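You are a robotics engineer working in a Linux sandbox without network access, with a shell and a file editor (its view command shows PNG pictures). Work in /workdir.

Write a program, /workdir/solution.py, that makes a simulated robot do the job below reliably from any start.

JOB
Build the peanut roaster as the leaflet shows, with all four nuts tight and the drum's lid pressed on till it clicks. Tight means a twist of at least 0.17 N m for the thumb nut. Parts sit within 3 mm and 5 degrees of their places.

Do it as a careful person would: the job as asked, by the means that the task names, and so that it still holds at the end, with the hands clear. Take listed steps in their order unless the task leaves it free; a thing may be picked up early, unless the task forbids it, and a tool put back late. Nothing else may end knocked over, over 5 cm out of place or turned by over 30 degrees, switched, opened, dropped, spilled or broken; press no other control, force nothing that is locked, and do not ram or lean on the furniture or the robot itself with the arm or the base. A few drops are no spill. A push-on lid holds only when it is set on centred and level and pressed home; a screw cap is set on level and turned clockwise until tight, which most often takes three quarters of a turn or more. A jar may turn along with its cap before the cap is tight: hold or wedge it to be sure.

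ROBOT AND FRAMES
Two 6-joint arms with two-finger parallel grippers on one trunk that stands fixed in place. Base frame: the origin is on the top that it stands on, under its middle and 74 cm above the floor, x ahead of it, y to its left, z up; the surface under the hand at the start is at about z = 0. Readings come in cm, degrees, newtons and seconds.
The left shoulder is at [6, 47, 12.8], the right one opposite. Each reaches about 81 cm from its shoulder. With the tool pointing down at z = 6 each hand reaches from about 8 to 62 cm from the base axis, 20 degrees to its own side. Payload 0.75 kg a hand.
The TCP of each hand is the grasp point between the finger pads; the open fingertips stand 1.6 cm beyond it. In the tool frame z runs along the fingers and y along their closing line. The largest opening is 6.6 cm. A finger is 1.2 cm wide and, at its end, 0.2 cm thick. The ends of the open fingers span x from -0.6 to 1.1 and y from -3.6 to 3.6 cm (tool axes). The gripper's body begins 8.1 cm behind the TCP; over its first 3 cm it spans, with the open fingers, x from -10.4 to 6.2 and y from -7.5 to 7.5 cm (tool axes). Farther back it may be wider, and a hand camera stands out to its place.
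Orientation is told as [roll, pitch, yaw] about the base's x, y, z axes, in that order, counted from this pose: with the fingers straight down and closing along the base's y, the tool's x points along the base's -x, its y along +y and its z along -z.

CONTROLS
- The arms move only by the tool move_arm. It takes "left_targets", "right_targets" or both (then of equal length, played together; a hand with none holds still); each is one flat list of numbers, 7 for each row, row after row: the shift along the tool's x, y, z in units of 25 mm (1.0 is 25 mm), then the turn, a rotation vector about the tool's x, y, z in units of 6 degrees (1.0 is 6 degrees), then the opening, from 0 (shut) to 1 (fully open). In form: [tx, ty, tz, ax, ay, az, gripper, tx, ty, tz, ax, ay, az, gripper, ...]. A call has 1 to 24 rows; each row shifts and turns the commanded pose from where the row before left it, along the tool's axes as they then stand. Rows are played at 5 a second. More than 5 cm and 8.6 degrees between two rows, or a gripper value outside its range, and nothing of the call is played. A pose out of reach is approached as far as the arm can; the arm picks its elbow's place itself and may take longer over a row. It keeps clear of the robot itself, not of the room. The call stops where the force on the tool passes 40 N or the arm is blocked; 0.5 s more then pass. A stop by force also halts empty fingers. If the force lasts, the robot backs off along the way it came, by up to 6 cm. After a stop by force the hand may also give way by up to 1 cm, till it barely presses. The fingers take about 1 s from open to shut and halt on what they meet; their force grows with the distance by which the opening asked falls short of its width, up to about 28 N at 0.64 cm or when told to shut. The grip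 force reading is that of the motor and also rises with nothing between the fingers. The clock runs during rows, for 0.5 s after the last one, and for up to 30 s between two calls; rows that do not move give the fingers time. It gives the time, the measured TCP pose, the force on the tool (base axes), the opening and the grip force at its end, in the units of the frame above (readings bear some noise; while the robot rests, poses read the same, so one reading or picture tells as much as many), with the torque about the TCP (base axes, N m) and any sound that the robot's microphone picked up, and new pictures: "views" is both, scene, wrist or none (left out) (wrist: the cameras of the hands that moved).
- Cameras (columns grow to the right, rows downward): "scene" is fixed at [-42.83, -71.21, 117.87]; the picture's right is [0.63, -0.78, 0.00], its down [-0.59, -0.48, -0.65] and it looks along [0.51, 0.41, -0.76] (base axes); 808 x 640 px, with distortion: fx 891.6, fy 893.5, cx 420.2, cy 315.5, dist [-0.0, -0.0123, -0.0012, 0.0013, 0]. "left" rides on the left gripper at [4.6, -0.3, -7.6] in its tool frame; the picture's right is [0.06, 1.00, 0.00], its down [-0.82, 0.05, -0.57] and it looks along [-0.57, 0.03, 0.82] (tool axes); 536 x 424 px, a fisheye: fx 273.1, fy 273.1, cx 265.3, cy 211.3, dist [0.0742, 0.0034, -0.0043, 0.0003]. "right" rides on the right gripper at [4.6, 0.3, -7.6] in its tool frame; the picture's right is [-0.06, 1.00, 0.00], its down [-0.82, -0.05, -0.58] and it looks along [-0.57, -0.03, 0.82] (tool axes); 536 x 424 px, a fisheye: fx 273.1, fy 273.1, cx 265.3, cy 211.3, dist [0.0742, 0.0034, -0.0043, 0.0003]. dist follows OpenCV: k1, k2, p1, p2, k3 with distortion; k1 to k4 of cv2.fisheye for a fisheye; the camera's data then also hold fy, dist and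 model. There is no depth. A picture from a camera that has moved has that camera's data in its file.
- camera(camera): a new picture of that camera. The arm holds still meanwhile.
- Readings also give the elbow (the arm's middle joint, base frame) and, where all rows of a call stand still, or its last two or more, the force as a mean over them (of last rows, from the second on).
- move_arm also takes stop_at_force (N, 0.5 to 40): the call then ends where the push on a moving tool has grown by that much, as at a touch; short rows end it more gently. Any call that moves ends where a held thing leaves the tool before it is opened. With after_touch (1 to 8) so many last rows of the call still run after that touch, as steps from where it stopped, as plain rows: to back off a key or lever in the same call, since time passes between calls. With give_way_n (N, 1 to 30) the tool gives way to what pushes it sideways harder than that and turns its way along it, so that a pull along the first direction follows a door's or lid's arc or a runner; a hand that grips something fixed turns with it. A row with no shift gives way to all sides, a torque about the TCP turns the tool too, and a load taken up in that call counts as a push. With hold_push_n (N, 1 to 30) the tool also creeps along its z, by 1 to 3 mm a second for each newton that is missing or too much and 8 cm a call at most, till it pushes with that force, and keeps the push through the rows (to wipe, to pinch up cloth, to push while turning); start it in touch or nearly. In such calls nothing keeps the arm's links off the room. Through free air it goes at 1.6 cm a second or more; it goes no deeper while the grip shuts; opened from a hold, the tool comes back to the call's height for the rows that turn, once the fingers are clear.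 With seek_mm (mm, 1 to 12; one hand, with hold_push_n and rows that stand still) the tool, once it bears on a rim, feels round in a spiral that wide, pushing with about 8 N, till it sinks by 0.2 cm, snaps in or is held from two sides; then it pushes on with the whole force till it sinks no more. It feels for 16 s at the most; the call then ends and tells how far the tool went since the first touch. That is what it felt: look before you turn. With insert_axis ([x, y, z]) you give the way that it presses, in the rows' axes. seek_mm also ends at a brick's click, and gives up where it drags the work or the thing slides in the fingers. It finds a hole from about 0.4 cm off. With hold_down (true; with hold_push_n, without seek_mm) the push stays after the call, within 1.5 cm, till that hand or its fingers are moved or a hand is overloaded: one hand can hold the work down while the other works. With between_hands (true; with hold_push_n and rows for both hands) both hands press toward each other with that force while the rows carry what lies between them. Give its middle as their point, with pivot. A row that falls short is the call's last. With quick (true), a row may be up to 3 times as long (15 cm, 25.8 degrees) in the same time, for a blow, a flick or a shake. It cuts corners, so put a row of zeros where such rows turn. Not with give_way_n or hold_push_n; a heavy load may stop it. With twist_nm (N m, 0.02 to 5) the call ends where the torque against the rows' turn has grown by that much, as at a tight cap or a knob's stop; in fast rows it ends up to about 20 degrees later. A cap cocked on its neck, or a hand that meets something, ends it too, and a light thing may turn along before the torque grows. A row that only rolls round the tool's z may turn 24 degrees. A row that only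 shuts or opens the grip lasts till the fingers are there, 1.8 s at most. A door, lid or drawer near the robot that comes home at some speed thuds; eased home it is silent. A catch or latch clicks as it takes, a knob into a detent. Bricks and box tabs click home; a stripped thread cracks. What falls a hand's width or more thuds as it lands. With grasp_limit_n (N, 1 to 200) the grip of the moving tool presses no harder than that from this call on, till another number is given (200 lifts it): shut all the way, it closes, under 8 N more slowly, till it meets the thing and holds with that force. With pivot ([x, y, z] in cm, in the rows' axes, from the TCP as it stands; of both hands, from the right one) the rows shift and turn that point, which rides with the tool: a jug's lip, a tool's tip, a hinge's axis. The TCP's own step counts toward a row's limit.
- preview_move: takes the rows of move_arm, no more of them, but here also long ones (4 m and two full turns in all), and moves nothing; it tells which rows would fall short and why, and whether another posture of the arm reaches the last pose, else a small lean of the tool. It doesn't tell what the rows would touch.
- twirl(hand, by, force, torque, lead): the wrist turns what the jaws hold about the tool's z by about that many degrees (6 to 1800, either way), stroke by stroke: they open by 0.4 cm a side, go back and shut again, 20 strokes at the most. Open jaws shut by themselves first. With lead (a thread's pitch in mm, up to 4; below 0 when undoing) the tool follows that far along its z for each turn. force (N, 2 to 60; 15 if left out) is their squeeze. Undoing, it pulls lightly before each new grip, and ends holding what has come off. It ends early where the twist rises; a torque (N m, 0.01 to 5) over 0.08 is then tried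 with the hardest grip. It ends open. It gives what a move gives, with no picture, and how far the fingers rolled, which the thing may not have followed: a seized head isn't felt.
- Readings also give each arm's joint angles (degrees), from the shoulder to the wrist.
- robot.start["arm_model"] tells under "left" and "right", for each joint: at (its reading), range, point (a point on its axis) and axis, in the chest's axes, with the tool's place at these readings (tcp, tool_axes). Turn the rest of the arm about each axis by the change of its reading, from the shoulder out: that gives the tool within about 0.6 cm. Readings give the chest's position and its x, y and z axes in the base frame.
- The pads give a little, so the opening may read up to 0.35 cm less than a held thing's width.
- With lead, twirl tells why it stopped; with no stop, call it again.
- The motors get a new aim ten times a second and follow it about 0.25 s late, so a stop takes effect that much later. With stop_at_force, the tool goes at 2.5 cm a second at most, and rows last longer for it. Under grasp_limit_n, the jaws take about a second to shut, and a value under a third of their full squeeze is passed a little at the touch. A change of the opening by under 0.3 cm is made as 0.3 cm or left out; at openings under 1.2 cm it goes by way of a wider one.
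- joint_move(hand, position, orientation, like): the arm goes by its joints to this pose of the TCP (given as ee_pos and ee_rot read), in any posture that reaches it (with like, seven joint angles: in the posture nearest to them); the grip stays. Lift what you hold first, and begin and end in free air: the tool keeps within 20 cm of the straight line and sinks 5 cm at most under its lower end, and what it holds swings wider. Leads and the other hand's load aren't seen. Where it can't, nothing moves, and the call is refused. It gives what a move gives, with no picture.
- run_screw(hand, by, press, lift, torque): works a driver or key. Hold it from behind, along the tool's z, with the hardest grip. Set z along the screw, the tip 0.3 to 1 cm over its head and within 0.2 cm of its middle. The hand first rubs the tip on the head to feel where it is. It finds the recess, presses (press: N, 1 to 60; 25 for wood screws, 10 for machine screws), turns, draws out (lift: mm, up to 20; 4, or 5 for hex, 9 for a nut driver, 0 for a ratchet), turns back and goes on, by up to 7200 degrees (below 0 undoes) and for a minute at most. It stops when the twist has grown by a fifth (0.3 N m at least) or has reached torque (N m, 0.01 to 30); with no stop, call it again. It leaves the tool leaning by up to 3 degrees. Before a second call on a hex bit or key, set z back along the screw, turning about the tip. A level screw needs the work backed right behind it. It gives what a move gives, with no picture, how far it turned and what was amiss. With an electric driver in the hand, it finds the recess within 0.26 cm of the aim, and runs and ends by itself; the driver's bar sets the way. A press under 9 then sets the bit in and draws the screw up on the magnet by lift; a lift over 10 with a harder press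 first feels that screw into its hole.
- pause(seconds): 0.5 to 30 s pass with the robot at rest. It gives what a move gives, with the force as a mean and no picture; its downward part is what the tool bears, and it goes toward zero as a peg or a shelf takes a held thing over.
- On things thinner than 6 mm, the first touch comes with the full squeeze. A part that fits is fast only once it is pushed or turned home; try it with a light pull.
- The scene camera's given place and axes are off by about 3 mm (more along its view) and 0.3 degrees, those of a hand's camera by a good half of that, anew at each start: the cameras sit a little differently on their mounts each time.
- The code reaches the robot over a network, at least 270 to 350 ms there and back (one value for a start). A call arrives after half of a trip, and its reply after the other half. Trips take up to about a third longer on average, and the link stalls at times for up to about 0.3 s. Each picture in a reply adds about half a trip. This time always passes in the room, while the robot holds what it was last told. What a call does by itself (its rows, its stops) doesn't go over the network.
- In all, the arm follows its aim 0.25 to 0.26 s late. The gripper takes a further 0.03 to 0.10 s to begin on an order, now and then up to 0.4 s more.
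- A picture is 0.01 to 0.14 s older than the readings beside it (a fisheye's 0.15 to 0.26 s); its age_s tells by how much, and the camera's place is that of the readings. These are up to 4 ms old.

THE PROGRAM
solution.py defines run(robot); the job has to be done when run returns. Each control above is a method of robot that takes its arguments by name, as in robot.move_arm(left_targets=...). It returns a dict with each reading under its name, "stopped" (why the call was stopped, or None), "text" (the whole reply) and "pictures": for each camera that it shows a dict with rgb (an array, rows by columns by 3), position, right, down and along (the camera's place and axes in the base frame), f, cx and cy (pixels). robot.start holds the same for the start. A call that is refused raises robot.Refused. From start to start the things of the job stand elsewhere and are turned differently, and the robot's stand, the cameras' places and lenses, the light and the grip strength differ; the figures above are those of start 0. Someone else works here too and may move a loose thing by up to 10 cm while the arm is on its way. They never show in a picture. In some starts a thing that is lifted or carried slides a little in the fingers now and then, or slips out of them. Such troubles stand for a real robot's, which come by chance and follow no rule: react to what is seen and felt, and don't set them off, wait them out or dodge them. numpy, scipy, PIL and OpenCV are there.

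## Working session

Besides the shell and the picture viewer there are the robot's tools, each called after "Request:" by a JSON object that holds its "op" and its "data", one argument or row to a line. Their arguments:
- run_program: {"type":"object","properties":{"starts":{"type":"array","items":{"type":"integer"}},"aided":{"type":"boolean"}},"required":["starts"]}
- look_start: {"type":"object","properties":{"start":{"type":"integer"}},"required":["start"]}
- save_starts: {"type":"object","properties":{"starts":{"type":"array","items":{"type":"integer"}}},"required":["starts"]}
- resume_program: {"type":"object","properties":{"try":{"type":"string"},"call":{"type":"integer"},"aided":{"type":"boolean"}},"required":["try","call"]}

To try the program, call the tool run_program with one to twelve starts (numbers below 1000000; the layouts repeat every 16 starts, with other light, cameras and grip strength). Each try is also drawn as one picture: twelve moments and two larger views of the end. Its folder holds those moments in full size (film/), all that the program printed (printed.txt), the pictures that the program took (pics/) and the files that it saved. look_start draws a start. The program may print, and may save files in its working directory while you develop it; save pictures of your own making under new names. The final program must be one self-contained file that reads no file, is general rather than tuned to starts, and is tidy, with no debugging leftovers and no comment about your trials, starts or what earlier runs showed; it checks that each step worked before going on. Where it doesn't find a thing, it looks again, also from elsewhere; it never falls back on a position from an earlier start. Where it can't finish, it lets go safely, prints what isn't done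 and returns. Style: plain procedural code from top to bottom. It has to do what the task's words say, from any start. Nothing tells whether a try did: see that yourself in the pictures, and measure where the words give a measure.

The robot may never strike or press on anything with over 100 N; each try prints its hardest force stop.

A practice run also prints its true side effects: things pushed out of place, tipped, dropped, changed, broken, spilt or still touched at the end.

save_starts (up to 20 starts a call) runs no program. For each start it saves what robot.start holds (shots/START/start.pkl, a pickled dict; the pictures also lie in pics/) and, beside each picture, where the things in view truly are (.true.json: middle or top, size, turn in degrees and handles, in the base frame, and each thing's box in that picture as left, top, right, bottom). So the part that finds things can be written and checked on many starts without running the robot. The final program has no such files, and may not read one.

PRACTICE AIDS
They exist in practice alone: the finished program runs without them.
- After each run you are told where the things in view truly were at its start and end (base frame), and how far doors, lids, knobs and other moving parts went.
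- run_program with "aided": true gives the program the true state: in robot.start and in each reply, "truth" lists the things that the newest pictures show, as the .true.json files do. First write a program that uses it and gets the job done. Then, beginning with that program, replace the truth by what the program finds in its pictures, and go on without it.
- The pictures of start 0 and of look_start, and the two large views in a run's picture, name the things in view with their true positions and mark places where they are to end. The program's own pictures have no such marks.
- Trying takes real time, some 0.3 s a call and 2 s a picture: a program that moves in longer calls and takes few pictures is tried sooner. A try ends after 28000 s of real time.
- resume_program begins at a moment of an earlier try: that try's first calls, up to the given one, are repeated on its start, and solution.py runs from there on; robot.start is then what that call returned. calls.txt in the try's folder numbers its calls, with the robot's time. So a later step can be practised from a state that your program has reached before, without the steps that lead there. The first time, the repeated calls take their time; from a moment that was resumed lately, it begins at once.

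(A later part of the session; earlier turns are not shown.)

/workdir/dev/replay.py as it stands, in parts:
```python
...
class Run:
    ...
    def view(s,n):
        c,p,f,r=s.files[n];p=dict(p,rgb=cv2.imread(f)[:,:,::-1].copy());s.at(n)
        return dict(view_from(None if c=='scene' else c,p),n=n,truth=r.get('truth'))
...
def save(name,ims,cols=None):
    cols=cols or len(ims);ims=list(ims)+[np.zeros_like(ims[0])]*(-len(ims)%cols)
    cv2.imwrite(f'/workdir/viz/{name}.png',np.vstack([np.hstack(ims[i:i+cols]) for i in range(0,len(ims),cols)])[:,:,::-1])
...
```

Request:
{"op": "run_program", "data": {
  "starts": [48,49,52,53,59,60,61,62],
  "aided": true
}}

```text
start 48: the program ran to its end; ended at 463 s after 252 calls; force stops 0; side effects: none; picture: runs/029_start48/film.png
truly, at the start (base frame, cm): roaster base middle [31.5, -2.0, 4.1], turned -90.0 degrees; ash pan middle [32.7, 45.4, 1.7], turned 82.0 degrees; grate bar middle [35.3, -18.5, 1.0], turned -14.0 degrees; grate bar middle [26.4, -44.2, 2.0], turned 29.0 degrees; grate bar middle [23.8, -18.3, 1.0], turned -152.0 degrees; grate bar middle [20.4, -35.0, 1.0], turned -90.0 degrees; long side panel middle [42.0, -22.4, 3.6], turned 0.0 degrees; short end panel middle [43.0, -30.0, 3.6], turned 0.0 degrees; red bridge middle [28.5, -55.0, 3.0], turned 62.0 degrees; brass bearing middle [30.6, 13.9, 2.4], turned -4.0 degrees; long side panel middle [42.0, -26.2, 3.6], turned 0.0 degrees; short end panel middle [43.0, -33.8, 3.6], turned 0.0 degrees; red bridge middle [43.2, -40.5, 4.0], turned 106.0 degrees; brass bearing middle [35.2, 17.0, 2.4], turned -90.0 degrees; roasting drum middle [46.5, 26.9, 7.6], turned -90.0 degrees; thumb nut middle [25.9, 16.9, 1.8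], turned 33.0 degrees
truly, at the end (base frame, cm): roaster base middle [31.5, -2.0, 4.1], turned -90.0 degrees; ash pan middle [32.7, 45.4, 1.7], turned 82.0 degrees; grate bar middle [35.3, -18.5, 1.0], turned -14.0 degrees; grate bar middle [26.4, -44.2, 2.0], turned 29.0 degrees; grate bar middle [23.8, -18.3, 1.0], turned -152.0 degrees; grate bar middle [20.4, -35.0, 1.0], turned -90.0 degrees; long side panel middle [42.0, -22.4, 3.6], turned 0.0 degrees; short end panel middle [43.0, -30.0, 3.6], turned 0.0 degrees; red bridge middle [31.6, -10.9, 9.2], turned 90.0 degrees; brass bearing middle [31.6, -10.9, 11.4], turned -89.0 degrees; long side panel middle [42.0, -26.2, 3.6], turned 0.0 degrees; short end panel middle [43.0, -33.8, 3.6], turned 0.0 degrees; red bridge middle [31.4, 6.8, 9.2], turned -90.0 degrees; brass bearing middle [31.4, 6.9, 11.4], turned -90.0 degrees; roasting drum middle [31.5, -5.2, 11.1], turned -89.0 degrees; thumb nut middle [25.9, 16.9, 1.8], turned 33.0 degrees
1e37630f8d bas0.00 lea0.82 rac0.61 cra0.70 lon0.72 lon0.67 sho0.69 sho0.71 dru0.66 pan0.87 bri0.89 bri0.85 lid0.73 bea0.75 bea0.75 nut0.85 nut0.82 nut0.85 nut0.77 bar0.89 bar0.86 bar0.84 bar0.74
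real 1128 cpu 53

start 49: the program ran to its end; ended at 387 s after 202 calls; force stops 0; side effects: none; picture: runs/029_start49/film.png
truly, at the start (base frame, cm): roaster base middle [30.6, 3.0, 4.1], turned -89.0 degrees; ash pan middle [36.0, 47.9, 1.9], turned -93.0 degrees; grate bar middle [23.7, -39.4, 2.0], turned -20.0 degrees; grate bar middle [27.4, -14.4, 1.7], turned 61.0 degrees; grate bar middle [15.3, -14.7, 1.0], turned -50.0 degrees; grate bar middle [19.9, -30.8, 1.2], turned -41.0 degrees; long side panel middle [42.0, -17.4, 3.6], turned 0.0 degrees; short end panel middle [43.0, -25.0, 3.6], turned 0.0 degrees; red bridge middle [33.8, -48.8, 3.0], turned 66.0 degrees; brass bearing middle [15.8, 25.4, 1.4], turned 145.0 degrees; long side panel middle [42.0, -21.2, 3.6], turned 0.0 degrees; short end panel middle [43.0, -28.8, 3.6], turned 0.0 degrees; red bridge middle [46.0, -34.3, 4.0], turned -96.0 degrees; brass bearing middle [35.2, 22.0, 2.4], turned -90.0 degrees; roasting drum middle [46.5, 31.9, 7.6], turned -90.0 degrees; thumb nut middle [19.4, 45.2, 0.8], turned -114.0 degrees
truly, at the end (base frame, cm): roaster base middle [30.6, 3.0, 4.1], turned -89.0 degrees; ash pan middle [36.0, 47.9, 1.9], turned -93.0 degrees; grate bar middle [23.7, -39.4, 2.0], turned -20.0 degrees; grate bar middle [27.4, -14.4, 1.7], turned 61.0 degrees; grate bar middle [15.3, -14.7, 1.0], turned -50.0 degrees; grate bar middle [19.9, -30.8, 1.2], turned -41.0 degrees; long side panel middle [42.0, -17.4, 3.6], turned 0.0 degrees; short end panel middle [43.0, -25.0, 3.6], turned 0.0 degrees; red bridge middle [30.9, -5.9, 9.2], turned 91.0 degrees; brass bearing middle [30.5, 11.9, 11.4], turned -89.0 degrees; long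 side panel middle [42.0, -21.2, 3.6], turned 0.0 degrees; short end panel middle [43.0, -28.8, 3.6], turned 0.0 degrees; red bridge middle [30.5, 11.8, 9.2], turned 91.0 degrees; brass bearing middle [30.9, -5.9, 11.4], turned -89.0 degrees; roasting drum middle [30.8, -0.4, 11.1], turned -89.0 degrees; thumb nut middle [19.4, 45.2, 0.8], turned -114.0 degrees
d5d36131d3 bas0.00 lea0.83 rac0.67 cra0.68 lon0.70 lon0.62 sho0.67 sho0.70 dru0.69 pan0.88 bri0.91 bri0.91 lid0.78 bea0.81 bea0.71 nut0.85 nut0.86 nut0.87 nut0.85 bar0.98 bar0.99 bar0.94 bar0.96
real 904 cpu 45

start 52: the program ran to its end; ended at 428 s after 219 calls; force stops 0; side effects: none; picture: runs/029_start52/film.png
truly, at the start (base frame, cm): roaster base middle [32.2, 0.3, 4.1], turned -87.0 degrees; ash pan middle [35.2, 38.8, 2.0], turned -90.0 degrees; grate bar middle [26.5, -40.2, 2.0], turned 35.0 degrees; grate bar middle [19.0, -23.6, 1.6], turned -137.0 degrees; grate bar middle [47.9, -47.2, 1.0], turned 164.0 degrees; grate bar middle [18.2, -13.5, 1.0], turned 6.0 degrees; long side panel middle [42.0, -17.5, 3.6], turned 0.0 degrees; short end panel middle [43.0, -25.1, 3.6], turned 0.0 degrees; red bridge middle [39.7, -33.7, 4.0], turned -85.0 degrees; brass bearing middle [18.9, 37.4, 1.4], turned 88.0 degrees; long side panel middle [42.0, -21.3, 3.6], turned 0.0 degrees; short end panel middle [43.0, -28.9, 3.6], turned 0.0 degrees; red bridge middle [48.5, -38.1, 4.0], turned -94.0 degrees; brass bearing middle [35.2, 22.0, 2.4], turned -90.0 degrees; roasting drum middle [46.5, 31.9, 7.6], turned -90.0 degrees; thumb nut middle [34.1, 50.5, 0.8], turned -9.0 degrees
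truly, at the end (base frame, cm): roaster base middle [32.2, 0.3, 4.1], turned -87.0 degrees; ash pan middle [35.2, 38.8, 2.0], turned -90.0 degrees; grate bar middle [26.5, -40.2, 2.0], turned 35.0 degrees; grate bar middle [19.0, -23.6, 1.6], turned -137.0 degrees; grate bar middle [47.9, -47.2, 1.0], turned 164.0 degrees; grate bar middle [18.2, -13.5, 1.0], turned 6.0 degrees; long side panel middle [42.0, -17.5, 3.6], turned 0.0 degrees; short end panel middle [43.0, -25.1, 3.6], turned 0.0 degrees; red bridge middle [31.8, 9.1, 9.2], turned -87.0 degrees; brass bearing middle [31.8, 9.0, 11.4], turned -87.0 degrees; long side panel middle [42.0, -21.3, 3.6], turned 0.0 degrees; short end panel middle [43.0, -28.9, 3.6], turned 0.0 degrees; red bridge middle [32.8, -8.5, 9.2], turned -86.0 degrees; brass bearing middle [32.9, -8.5, 11.4], turned 94.0 degrees; roasting drum middle [32.5, -2.9, 11.1], turned -87.0 degrees; thumb nut middle [34.1, 50.5, 0.8], turned -9.0 degrees
e30820bd79 bas0.00 lea0.80 rac0.63 cra0.69 lon0.76 lon0.62 sho0.64 sho0.69 dru0.72 pan0.94 bri0.87 bri0.85 lid0.79 bea0.88 bea0.85 nut0.94 nut0.97 nut0.90 nut0.92 bar0.95 bar0.88 bar0.94 bar0.93
Stopped: the lid is not on the drum
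real 1011 cpu 48

start 53: the program ran to its end; ended at 619 s after 341 calls; force stops 0; side effects: none; picture: runs/029_start53/film.png
truly, at the start (base frame, cm): roaster base middle [31.5, 4.3, 4.1], turned -88.0 degrees; ash pan middle [35.2, 40.0, 2.0], turned -92.0 degrees; grate bar middle [21.6, -36.1, 2.1], turned -113.0 degrees; grate bar middle [16.3, -25.0, 1.0], turned 94.0 degrees; grate bar middle [26.4, -12.3, 1.0], turned 144.0 degrees; grate bar middle [49.4, -44.9, 1.0], turned 17.0 degrees; long side panel middle [41.0, -17.9, 3.6], turned 2.0 degrees; short end panel middle [42.2, -25.4, 3.6], turned 2.0 degrees; red bridge middle [42.0, -34.7, 4.0], turned -88.0 degrees; brass bearing middle [23.8, 52.3, 1.4], turned 72.0 degrees; long side panel middle [41.1, -21.7, 3.6], turned 2.0 degrees; short end panel middle [42.3, -29.2, 3.6], turned 2.0 degrees; red bridge middle [32.4, -38.2, 4.0], turned -177.0 degrees; brass bearing middle [34.6, 23.2, 2.4], turned -92.0 degrees; roasting drum middle [46.2, 32.6, 7.6], turned -92.0 degrees; thumb nut middle [29.0, 27.1, 1.8], turned -158.0 degrees
truly, at the end (base frame, cm): roaster base middle [31.5, 4.2, 4.1], turned -88.0 degrees; ash pan middle [35.2, 40.0, 2.0], turned -92.0 degrees; grate bar middle [21.6, -36.1, 2.1], turned -113.0 degrees; grate bar middle [16.3, -25.0, 1.0], turned 94.0 degrees; grate bar middle [26.4, -12.3, 1.0], turned 144.0 degrees; grate bar middle [49.4, -44.9, 1.0], turned 17.0 degrees; long side panel middle [41.0, -17.8, 3.6], turned 2.0 degrees; short end panel middle [42.2, -25.4, 3.6], turned 2.0 degrees; red bridge middle [31.1, 13.1, 9.2], turned 92.0 degrees; brass bearing middle [31.1, 13.1, 11.4], turned 92.0 degrees; long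 side panel middle [41.1, -21.6, 3.6], turned 2.0 degrees; short end panel middle [42.3, -29.2, 3.6], turned 2.0 degrees; red bridge middle [31.7, -4.6, 9.2], turned 92.0 degrees; brass bearing middle [31.7, -4.6, 11.4], turned -88.0 degrees; roasting drum middle [31.5, 1.1, 11.1], turned -88.0 degrees; thumb nut middle [29.0, 27.1, 1.8], turned -158.0 degrees
e64fb85c26 bas0.00 lea0.81 rac0.65 cra0.69 lon0.79 lon0.65 sho0.70 sho0.74 dru0.74 pan0.94 bri0.92 bri0.92 lid0.80 bea0.81 bea0.87 nut0.98 nut0.95 nut0.96 nut0.86 bar1.05 bar0.90 bar0.94 bar0.92
real 1802 cpu 59

start 59: the program ran to its end; ended at 477 s after 239 calls; force stops 0; side effects: none; picture: runs/029_start59/film.png
truly, at the start (base frame, cm): roaster base middle [32.7, -1.0, 4.1], turned -92.0 degrees; ash pan middle [34.7, 45.3, 1.8], turned 54.0 degrees; grate bar middle [43.5, -6.3, 1.0], turned -88.0 degrees; grate bar middle [16.1, -24.9, 1.0], turned 143.0 degrees; grate bar middle [52.6, -38.7, 1.7], turned -152.0 degrees; grate bar middle [22.6, -40.8, 2.0], turned 110.0 degrees; long side panel middle [42.0, -22.5, 3.6], turned 0.0 degrees; short end panel middle [43.0, -30.1, 3.6], turned 0.0 degrees; red bridge middle [33.0, -39.3, 4.0], turned -78.0 degrees; brass bearing middle [45.5, 5.2, 1.4], turned 142.0 degrees; long side panel middle [42.0, -26.3, 3.6], turned 0.0 degrees; short end panel middle [43.0, -33.9, 3.6], turned 0.0 degrees; red bridge middle [36.2, -47.5, 4.0], turned 56.0 degrees; brass bearing middle [35.4, 17.9, 2.4], turned -89.0 degrees; roasting drum middle [58.2, 39.2, 4.2], turned 87.0 degrees; thumb nut middle [19.5, 37.0, 1.1], turned 59.0 degrees
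truly, at the end (base frame, cm): roaster base middle [32.7, -1.0, 4.1], turned -92.0 degrees; ash pan middle [34.7, 45.3, 1.8], turned 54.0 degrees; grate bar middle [43.5, -6.3, 1.0], turned -88.0 degrees; grate bar middle [16.1, -24.9, 1.0], turned 143.0 degrees; grate bar middle [52.6, -38.7, 1.7], turned -152.0 degrees; grate bar middle [22.6, -40.8, 2.0], turned 110.0 degrees; long side panel middle [42.0, -22.5, 3.6], turned 0.0 degrees; short end panel middle [43.0, -30.1, 3.6], turned 0.0 degrees; red bridge middle [33.0, 7.8, 9.2], turned -92.0 degrees; brass bearing middle [32.3, -9.9, 11.4], turned 88.0 degrees; long side panel middle [42.0, -26.3, 3.6], turned 0.0 degrees; short end panel middle [43.0, -33.9, 3.6], turned 0.0 degrees; red bridge middle [32.3, -9.8, 9.2], turned 88.0 degrees; brass bearing middle [32.9, 7.9, 11.4], turned -92.0 degrees; roasting drum middle [32.7, 2.0, 11.1], turned 88.0 degrees; thumb nut middle [19.5, 37.0, 1.1], turned 59.0 degrees
69e227ca41 bas0.00 lea0.88 rac0.65 cra0.80 lon0.82 lon0.68 sho0.76 sho0.73 dru0.75 pan0.92 bri0.93 bri0.85 lid0.87 bea0.84 bea0.77 nut0.94 nut0.91 nut0.80 nut0.90 bar0.91 bar0.90 bar0.86 bar0.89
real 1160 cpu 50

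start 60: the program ran to its end; ended at 411 s after 226 calls; force stops 0; side effects: none; picture: runs/029_start60/film.png
truly, at the start (base frame, cm): roaster base middle [34.4, -0.5, 4.1], turned -93.0 degrees; ash pan middle [35.2, 38.8, 2.0], turned -90.0 degrees; grate bar middle [17.0, -28.9, 1.5], turned -43.0 degrees; grate bar middle [17.6, -9.9, 1.0], turned -141.0 degrees; grate bar middle [52.2, -35.0, 1.0], turned 112.0 degrees; grate bar middle [27.7, -40.4, 2.0], turned 31.0 degrees; long side panel middle [40.9, -17.2, 3.6], turned -1.0 degrees; short end panel middle [41.9, -24.9, 3.6], turned -1.0 degrees; red bridge middle [41.2, -34.1, 4.0], turned -91.0 degrees; brass bearing middle [24.7, 35.3, 2.4], turned -82.0 degrees; long side panel middle [40.9, -21.0, 3.6], turned -1.0 degrees; short end panel middle [41.8, -28.6, 3.6], turned -1.0 degrees; red bridge middle [47.7, -44.8, 3.0], turned -89.0 degrees; brass bearing middle [35.2, 22.0, 2.4], turned -90.0 degrees; roasting drum middle [46.5, 31.9, 7.6], turned -90.0 degrees; thumb nut middle [22.5, 53.7, 0.8], turned 135.0 degrees
truly, at the end (base frame, cm): roaster base middle [34.5, -0.5, 4.1], turned -93.0 degrees; ash pan middle [35.2, 38.8, 2.0], turned -90.0 degrees; grate bar middle [17.0, -28.9, 1.5], turned -43.0 degrees; grate bar middle [17.6, -9.9, 1.0], turned -141.0 degrees; grate bar middle [52.2, -35.0, 1.0], turned 112.0 degrees; grate bar middle [27.7, -40.5, 2.0], turned 31.0 degrees; long side panel middle [40.9, -17.3, 3.6], turned -1.0 degrees; short end panel middle [41.8, -24.9, 3.6], turned -1.0 degrees; red bridge middle [35.0, 8.4, 9.2], turned -93.0 degrees; brass bearing middle [35.1, 8.4, 11.4], turned -93.0 degrees; long side panel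 middle [40.9, -21.1, 3.6], turned -1.0 degrees; short end panel middle [41.8, -28.7, 3.6], turned -1.0 degrees; red bridge middle [34.0, -9.3, 9.2], turned -93.0 degrees; brass bearing middle [34.1, -9.3, 11.4], turned -93.0 degrees; roasting drum middle [34.5, -3.5, 11.1], turned -93.0 degrees; thumb nut middle [22.5, 53.7, 0.8], turned 135.0 degrees
57be6593de bas0.00 lea0.82 rac0.69 cra0.68 lon0.78 lon0.71 sho0.70 sho0.76 dru0.67 pan0.90 bri0.94 bri0.95 lid0.83 bea0.84 bea0.89 nut0.89 nut0.84 nut0.86 nut0.89 bar0.97 bar0.96 bar0.97 bar0.91
real 1119 cpu 48

start 61: the program ran to its end; ended at 389 s after 234 calls; force stops 0; side effects: none; picture: runs/029_start61/film.png
truly, at the start (base frame, cm): roaster base middle [33.3, -0.1, 4.1], turned -91.0 degrees; ash pan middle [26.4, 53.6, 1.0], turned -165.0 degrees; grate bar middle [35.8, -34.5, 2.0], turned 151.0 degrees; grate bar middle [16.9, -15.9, 1.0], turned 120.0 degrees; grate bar middle [31.0, -44.4, 1.7], turned 101.0 degrees; grate bar middle [19.8, -4.4, 1.0], turned -109.0 degrees; long side panel middle [42.0, -17.5, 3.6], turned 0.0 degrees; short end panel middle [43.0, -25.1, 3.6], turned 0.0 degrees; red bridge middle [49.1, -47.8, 3.0], turned 77.0 degrees; brass bearing middle [21.7, 37.9, 2.4], turned -20.0 degrees; long side panel middle [42.0, -21.3, 3.6], turned 0.0 degrees; short end panel middle [43.0, -28.9, 3.6], turned 0.0 degrees; red bridge middle [49.0, -35.9, 4.0], turned -95.0 degrees; brass bearing middle [35.2, 22.0, 2.4], turned -90.0 degrees; roasting drum middle [46.5, 31.9, 7.6], turned -90.0 degrees; thumb nut middle [15.4, 31.7, 0.8], turned 62.0 degrees
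truly, at the end (base frame, cm): roaster base middle [33.3, -0.1, 4.1], turned -91.0 degrees; ash pan middle [26.4, 53.6, 1.0], turned -165.0 degrees; grate bar middle [35.8, -34.5, 2.0], turned 151.0 degrees; grate bar middle [16.9, -15.9, 1.0], turned 120.0 degrees; grate bar middle [31.0, -44.4, 1.7], turned 100.0 degrees; grate bar middle [19.8, -4.4, 1.0], turned -109.0 degrees; long side panel middle [42.0, -17.5, 3.6], turned 0.0 degrees; short end panel middle [43.0, -25.1, 3.6], turned 0.0 degrees; red bridge middle [33.1, -8.9, 9.2], turned 89.0 degrees; brass bearing middle [33.4, 8.7, 11.4], turned -91.0 degrees; long side panel middle [42.0, -21.3, 3.6], turned 0.0 degrees; short end panel middle [43.0, -28.9, 3.6], turned 0.0 degrees; red bridge middle [33.4, 8.6, 9.2], turned -91.0 degrees; brass bearing middle [33.1, -8.9, 11.4], turned -91.0 degrees; roasting drum middle [33.2, -3.2, 11.1], turned -91.0 degrees; thumb nut middle [15.4, 31.7, 0.8], turned 62.0 degrees
c35f168974 bas0.00 lea0.81 rac0.61 cra0.74 lon0.70 lon0.57 sho0.62 sho0.62 dru0.69 pan0.98 bri0.81 bri0.86 lid0.82 bea0.87 bea0.80 nut0.88 nut0.85 nut0.95 nut1.00 bar0.80 bar0.84 bar0.80 bar0.83
Stopped: the lid is not on the drum
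real 1045 cpu 46

start 62: the program ran to its end; ended at 382 s after 210 calls; force stops 0; side effects: none; picture: runs/029_start62/film.png
truly, at the start (base frame, cm): roaster base middle [33.7, 1.5, 4.1], turned -98.0 degrees; ash pan middle [34.1, 37.5, 2.0], turned -93.0 degrees; grate bar middle [45.7, -34.4, 2.0], turned 163.0 degrees; grate bar middle [26.7, -22.1, 2.0], turned 0.0 degrees; grate bar middle [27.0, -37.5, 2.0], turned 9.0 degrees; grate bar middle [21.5, -13.6, 1.0], turned -14.0 degrees; long side panel middle [42.0, -17.4, 3.6], turned 0.0 degrees; short end panel middle [43.0, -25.0, 3.6], turned 0.0 degrees; red bridge middle [42.5, -53.5, 3.0], turned -105.0 degrees; brass bearing middle [49.1, 3.5, 1.4], turned -85.0 degrees; long side panel middle [42.0, -21.2, 3.6], turned 0.0 degrees; short end panel middle [43.0, -28.8, 3.6], turned 0.0 degrees; red bridge middle [56.9, -32.8, 3.0], turned -177.0 degrees; brass bearing middle [33.1, 20.8, 2.4], turned -93.0 degrees; roasting drum middle [44.9, 30.0, 7.6], turned -93.0 degrees; thumb nut middle [20.7, 47.9, 0.8], turned -48.0 degrees
truly, at the end (base frame, cm): roaster base middle [33.7, 1.5, 4.1], turned -98.0 degrees; ash pan middle [34.1, 37.5, 2.0], turned -93.0 degrees; grate bar middle [45.7, -34.4, 2.0], turned 163.0 degrees; grate bar middle [26.7, -22.1, 2.0], turned 0.0 degrees; grate bar middle [27.0, -37.5, 2.0], turned 9.0 degrees; grate bar middle [21.5, -13.6, 1.0], turned -14.0 degrees; long side panel middle [42.0, -17.4, 3.6], turned 0.0 degrees; short end panel middle [43.0, -25.0, 3.6], turned 0.0 degrees; red bridge middle [32.4, -7.1, 9.2], turned -98.0 degrees; brass bearing middle [32.3, -7.2, 11.4], turned -99.0 degrees; long side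 panel middle [42.0, -21.2, 3.6], turned 0.0 degrees; short end panel middle [43.0, -28.8, 3.6], turned 0.0 degrees; red bridge middle [35.0, 10.3, 9.2], turned -98.0 degrees; brass bearing middle [35.0, 10.3, 11.4], turned -99.0 degrees; roasting drum middle [33.2, -1.7, 11.1], turned -99.0 degrees; thumb nut middle [32.7, 16.0, 1.8], turned 18.0 degrees
f4bc408b1b bas0.00 lea0.83 rac0.72 cra0.70 lon0.85 lon0.66 sho0.73 sho0.85 dru0.68 pan0.87 bri0.97 bri0.98 lid0.82 bea0.80 bea0.81 nut0.88 nut0.85 nut0.88 nut0.86 bar0.94 bar1.00 bar1.00 bar0.95
real 919 cpu 45
```

```bash
cd /workdir; for d in runs/029_*; do echo == $d; grep " LID \|before\|TROUBLE" $d/notes.txt | sed 's/ [0-9]*s\]/]/; s/\([ \[-]\)0\./\1./g; s/  */ /g' | cut -c1-110; done
```

```text
== runs/029_start48
[61] TROUBLE the bearing was not where it had been seen
[184] before -.09 -.17 [0, -.1]
[197] LID .43 [ .02 -.02 -. -1.79 -1.32 .21] .02 .01 .01 -.23 [0, -.0]
[207] before .20 -.48 [1, .2]
[220] LID .36 [ .04 .14 .07 .11 -1.55 -.02] .02 -2.81 -.02 -1.31 [3, .1]
[231] before .10 -6.77 [4, .2]
[247] LID .41 [-. -.08 -.09 .23 .8 .02] .12 7.11 .12 6.19 [8, .1]
[250] LID .44 [-.02 -.03 -.1 .12 1.49 .06] .12 7.11 .14 6.76 [8, .1]
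== runs/029_start49
[142] before .16 .19 [0, .3]
[153] LID .47 [ .07 . -.04 .09 -1.12 -.03] .13 -.18 .06 -.17 [0, .1]
[162] before .20 -.29 [0, .3]
[176] LID .46 [ .05 .04 -. .01 -1.01 .02] .12 -2.01 .07 -1.52 [2, .1]
[187] before .10 -1.61 [2, .2]
[197] LID .43 [ .07 -.04 .01 .61 -.85 .01] .28 -.58 .21 -1.03 [0, .3]
[200] LID .43 [ .07 -.03 .01 .39 -.75 -.03] .28 -.41 .21 -.76 [0, .3]
== runs/029_start52
[157] before .07 -.28 [0, .01]
[170] LID .50 [ .05 -.01 -.04 -.64 -.05 -.18] -.06 -.42 -.11 -.50 [0, -.09]
[184] LID .54 [ .01 .06 -.07 -.76 2.52 -.01] -.12 9.07 -.13 9.72 [9, -.09]
[202] before -.15 -32.30 [14, -.08]
[214] LID .39 [-.04 .01 -.13 -3.09 2.6 . ] .01 -38.40 .05 -38.30 [15, .11]
[217] LID .21 [ .03 -.02 .01 .18 .12 -. ] .09 -44.05 .07 -44.30 [15, .11]
== runs/029_start53
[164] TROUBLE the lid did not go in
[185] TROUBLE the lid did not go in
[206] TROUBLE the lid did not go in
[231] TROUBLE the lid did not go in
[244] TROUBLE the lid did not go in
[275] before -.06 .09 [1, -.09]
[287] LID .45 [-.02 -.03 .07 -1.45 .03 -.06] -.03 .31 -.01 -.05 [0, -.09]
[296] before -.13 -1.12 [2, -.09]
[310] LID .49 [ .05 .14 -.03 -.63 -.93 .04] -.05 -3.79 -.10 -2.26 [4, .01]
[320] before -.06 -2.55 [3, -.09]
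[336] LID .50 [ .03 .09 -.12 1.38 .1 .02] .04 -10.90 .02 -9.90 [11, -.0]
[339] LID .49 [ .02 .06 -.11 1.76 .54 .04] .03 -10.96 .01 -10.23 [11, -.0]
== runs/029_start59
[118] TROUBLE the drum has slid in the fingers
[125] TROUBLE the drum has slid in the fingers
[176] before -.18 -2.13 [2, -6.4]
[188] LID .48 [ .02 -.02 -.01 -1.15 .1 -.03] -.10 -1.21 -.11 -1.49 [1, -6.2]
[198] before -.08 -.85 [1, -6.2]
[211] LID .45 [ .01 .2 -.1 2.04 .18 -.06] -.01 -15.42 -.02 -13.17 [15, -6.1]
[222] before .00 -14.22 [15, -6.1]
[234] LID .49 [-.03 -.13 -.08 -2.69 .52 .05] .05 .40 .08 -1.12 [0, -6.1]
[237] LID .49 [-.03 -.1 -.12 -3.08 .53 .02] .06 .37 .09 -.73 [0, -6.1]
== runs/029_start60
[150] before -.25 1.13 [1, -.3]
[161] LID .52 [ .05 -.03 -.04 -.29 .23 -.08] -.16 3.18 -.22 2.80 [3, -.2]
[172] before -.24 2.48 [2, -.2]
[182] LID .51 [ .07 -.03 -.01 -1.32 -1.07 -.1 ] -.09 2.74 -.16 2.43 [2, -.1]
[191] before -.18 2.35 [3, -.1]
[201] LID .52 [ .06 -.1 .01 .39 -1.01 -.08] -.06 -1.06 -.13 -2.21 [1, -.1]
[211] before -.10 -1.92 [2, -.1]
[221] LID .50 [ .04 -.08 -.12 -1.63 -.74 -.02] -.04 -.29 -.09 -1.19 [1, -.1]
[224] LID .51 [ .05 -.04 -.11 -.66 -1.87 -.04] -.03 -.40 -.08 -.90 [1, -.1]
== runs/029_start61
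[119] TROUBLE the drum did not go in
[124] TROUBLE the drum has slid in the fingers
[162] before .10 -.40 [0, .1]
[174] LID .46 [ .01 .01 -.01 -.89 -.9 -. ] -.06 -1.30 -.07 -1.16 [1, .0]
[193] before .06 -13.50 [14, .0]
[208] LID .44 [-.03 -.04 -.05 -.71 1.04 -.02] -.17 5.49 -.14 5.01 [6, -.1]
[220] before -.11 4.58 [4, -.1]
[232] LID .19 [ .04 .08 .09 -.81 .08 -.01] .08 -38.35 .04 -37.42 [1, .0]
== runs/029_start62
[148] before .03 1.01 [1, .03]
[162] LID .45 [-.01 -.07 .08 -.69 -.22 -.1 ] -.01 -2.51 -.00 -3.26 [2, -.07]
[171] before -.13 -2.09 [2, -.07]
[184] LID .46 [ .1 -. .02 -.04 -.6 .06] .12 -1.81 .02 -1.83 [1, .12]
[192] before -.02 -1.14 [1, .14]
[205] LID .47 [ .14 .05 -.01 1.46 -2.79 .04] .17 -2.12 .04 -1.56 [2, .14]
[208] LID .47 [ .12 .02 -.02 .78 -2.66 .01] .17 -1.99 .05 -1.73 [2, .14]
```

```bash
cd /workdir && grep "drum\|DRUM" runs/029_start59/notes.txt | sed 's/ [0-9]*s\]/]/; s/\([ \[-]\)0\./\1./g; s/  */ /g' | cut -c1-130 | head -20
```

```text
[104] PICK drum left [58.38 36. 4.35] 7.58 final w 4.06
[106] look drum merit .93 .59 moved [ .1 -.16 . 1.28 -.27 .27]
[109] look drum merit .84 .55 moved [ .01 .12 .01 -.68 .05 -.17]
[109] reach drum [-.04 -.03 -.12 -.13 .29 .27] [ 1.1 -.7 2.2]
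[110] shut drum 3.94 33.10
[118] held drum .41 3311 grip change [ -.2 -.04 -.05 -.44 -19.4 -1.06] [.41 .35 .5 ]
[118] TROUBLE the drum has slid in the fingers
[125] held drum .33 3500 grip change [ .53 -.03 .19 -.85 -29.17 -.47] [.36 .31 .38]
[125] TROUBLE the drum has slid in the fingers
[129] held drum .41 3621 grip change [-.44 .15 -.04 .54 .78 -.7 ] [.34 .34 .46]
[135] held drum .40 3131 grip change [.05 .1 .05 .03 .28 .2 ] []
[139] RESULT drum .54 2477 [-.05 .02 .06 -.3 -.43 .85]
[139] DRUM 8.39 [9, -6.4]
[142] look drum merit .94 .66 moved [-.06 -.06 -.07 .55 .2 -.09]
[145] look drum merit .88 .62 moved [-.02 -.03 .03 -.6 -.16 .18]
[145] reach drum [ .05 .1 -.06 .01 -.6 .22] [-.5 1.3 3. ]
[146] shut drum 3.94 33.10
[151] RESULT drum .67 1277 [-.15 .01 -.05 -.82 -.36 .41]
[151] DRUM -1.52 [1, -6.3]
[152] CHECKPOINT ('done', 'drum')
```

```bash
cd /workdir && python - <<'EOF'
import glob,pickle,re
for d in sorted(glob.glob('runs/029_*')):
    L=pickle.load(open(d+'/log.pkl','rb'));N=lambda l:int(l.split()[0][1:])
    ev={N(l):l.split()[2] for l in L['notes'] if l.split()[2] in('before','LID','shut','roll','reach')}
    sd={N(l):l.split()[3] for l in L['notes'] if l.split()[2]=='roll'}
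    a=min(n for n in ev if ev[n]=='before');o=[]
    for n in range(a,len(L['calls'])+1):
        nm,k,r=L['calls'][n-1];t=[t for t in r.get('truth') or [] if 'drum' in t['name']];e=ev.get(n)
        if e=='before': o.append('\n   B%s%s'%(sd.get(n+1),'L' if 'left_targets' in L['calls'][n][1] else 'R'))
        elif nm!='camera' or e=='LID': o.append({'roll':'','LID':'M','shut':'s'}.get(e,'p' if nm=='pause' else 'm')+(str(t[0]['tilt']) if t else '?'))
    print(d[-2:],' '.join(o))
EOF
cat > /tmp/pv.py <<'EOF'
exec(open('/workdir/dev/replay.py').read())
ims=[]
for nm,ns in (('029_start52',(183,201,213)),('029_start61',(219,220,232))):
    R=Run(nm)
    for n in ns: ims.append(R.view(n)['lens']['rgb'][:424,:536])
save('pv',ims,3)
EOF
python /tmp/pv.py
```

```text
48 
   B-1R 11 8 5 3 2 1 0 1 m0 m0 p0 M0 p0 m0 m0 m0 m0 s1 
   B-1R 9 6 3 1 0 1 2 3 m3 m3 p3 M3 m3 m3 m4 m4 m4 s4 
   B1R 10 7 4 2 1 0 1 1 3 4 5 m8 m8 p8 M8 p8 M8 m8 m8
49 
   B1L 10 7 4 2 1 0 m0 m0 p0 M0 p0 m0 m0 m0 s0 
   B-1L 10 7 4 2 1 1 0 1 2 m2 m2 p2 M2 m2 m2 m2 m2 m2 s2 
   B-1L 9 6 3 1 0 m0 m0 p0 M0 p0 M0 m0 m0
52 
   B-1L 10 7 4 2 1 0 1 2 m1 m0 p0 M0 p0 m0 m0 m0 m2 m5 m7 m9 p9 M9 m9 m9 m9 m9 m9 m10 m12 m13 m15 m15 s14 
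   BNoneR m25 37 40 44 46 47 48 m43 m4 p15 M15 p15 M15 m15 m15
53 
   B-1L 11 8 5 3 2 1 0 m0 m0 p0 M0 p0 m0 m0 m0 s2 
   B-1L 10 7 3 1 0 1 2 2 4 m4 m4 p4 M4 m4 m4 m4 m4 m4 s3 
   B-1L 9 6 3 1 0 0 2 2 3 4 5 m7 m11 p11 M11 p11 M11 m11 m11
59 
   B-1L 10 7 4 2 1 0 1 m1 m1 p1 M1 p1 m1 m1 m1 m1 s1 
   B-1R 9 6 3 1 0 1 1 2 m4 m11 p15 M15 m15 m15 m15 m15 m15 s15 
   B1R 11 8 5 3 2 1 0 m0 m0 p0 M0 p0 M0 m0 m0
60 
   B-1L 10 7 4 2 1 1 m3 m3 p3 M3 m3 m3 m3 m3 m4 s2 
   B-1L 8 5 2 1 1 m3 m2 p2 M2 p2 m2 m2 m2 s3 
   B-1L 8 6 2 0 1 m1 m1 p1 M1 m1 m1 m1 m1 m2 s2 
   B-1L 9 6 3 1 1 m1 m1 p1 M1 p1 M1 m1 m1
61 
   B-1R 10 7 4 2 1 0 1 m1 m1 p1 M1 p1 m1 m1 m1 m2 m1 m5 m1 m8 m1 m10 s14 
   B1R 9 6 3 2 2 1 1 0 1 2 m5 m6 p6 M6 m6 m6 m6 m5 m6 m5 s4 
   B-1R 9 6 3 1 0 1 2 m1 m1 p1 M1 m1 m1
62 
   B-1L 11 8 5 3 2 1 0 1 2 m2 m2 p2 M2 p2 m2 m2 m2 s2 
   B-1L 11 8 5 3 2 1 0 1 m1 m1 p1 M1 m1 m1 m1 s1 
   B-1L 10 7 4 2 1 0 1 1 m2 m2 p2 M2 p2 M2 m2 m2
```

View /workdir/viz/pv.png

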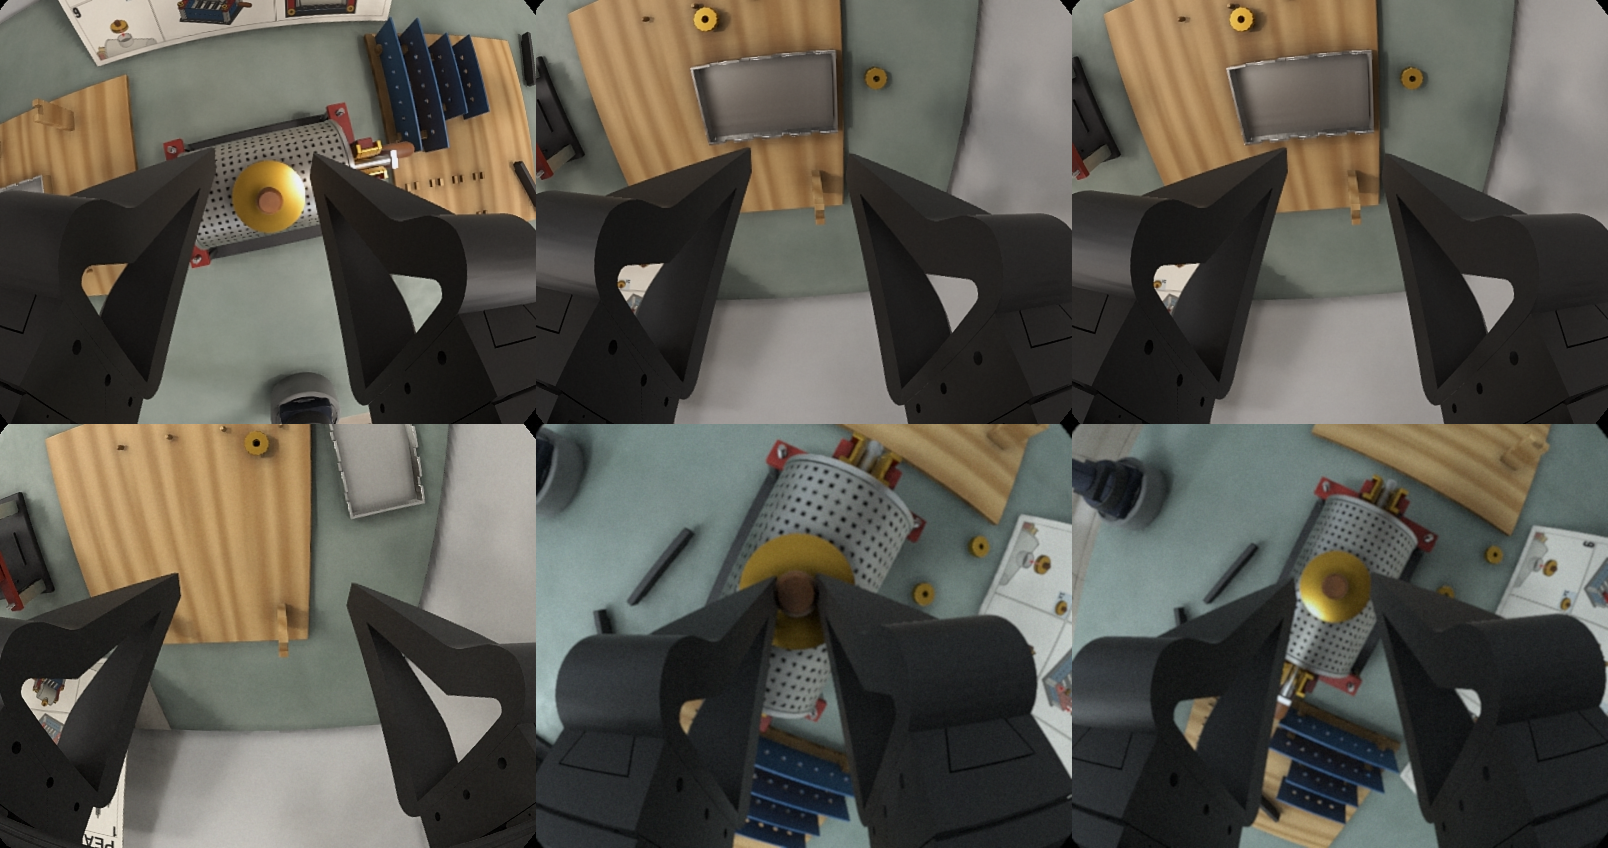

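```bash
cd /workdir && wc -l src/*.py && cat dev/x9.py && grep -n "^def \|^[A-Z_]* = " src/k_build.py
```

```text
   246 src/a_geom.py
   110 src/b_models.py
    96 src/c_kin.py
   175 src/d_see.py
   188 src/e_move.py
    96 src/f_survey.py
   279 src/g_find.py
   504 src/h_plan.py
   603 src/i_act.py
   211 src/j_fit.py
   477 src/k_build.py
    14 src/z_run.py
  2999 total


def run(robot):
    begin(robot)
    try:
        for kind, seat in seats_in_order():
            if kind in ("bridge", "bearing", "drum", "lid"):
                mount(kind, seat)
                checkpoint(("done", kind))
        lid = next(t for t in WORLD["things"] if t["kind"] == "lid")
        for _ in range(2):
            plan = plan_for(lid, [nearest_target("lid", drum_upright() @ LID_SEAT, lid["pose"])], False)
            if take(lid, plan):
                roll_upright(plan["hand"], 30)
                let_go(plan)
            call("pause", seconds=3)
            measure_lid(lid)
        call("pause", seconds=30)
        measure_lid(lid)
    except Trouble as trouble:
        print("Stopped:", trouble)
    clear_hands()
7:TIGHT = 0.3
8:ROLL = np.array([0, 0, 0, 0, 0, 1.0])
11:def work_wrist(hand, steps):
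22:def twist_now(hand):
27:def turning_grasp(nut):
39:def centre_on(hand, nut, height):
58:def light_stroke(hand):
64:def firm_stroke(hand):
78:def screw_down(hand, nut, height):
93:def state(hand, nut, tag):
99:def measure_nut(nut, views):
112:def tighten(nut):
138:LID_SEAT = shift(z=5.15)
141:def has_snapped():
145:def press_lid(hand, target):
160:def drum_truth():
166:def the_drum():
170:def drum_upright():
177:def drum_roll(point):
183:def fit_drum(views, shape, lid=None):
192:def right_drum(drum):
213:def measure_drum_under(lid):
223:def drum_miss(lid):
229:def roll_upright(hand, swing):
256:def measure_lid(lid):
270:def settle_drum(lid):
288:def beside_slots(kind):
294:def sits_right(part, seat, views):
315:def check_seated(part, seat):
323:def is_home(hand, seat, watched):
329:def insert(part, plan, seat):
353:def lies_in_seat(part, seat):
364:def next_in_turn(kind, seat):
373:def next_leg(kind, seat):
406:def mount(kind, seat):
427:def plan_clearing(part):
440:def clear_round_base():
457:def lower_and_leave(hand):
465:def clear_hands():
```

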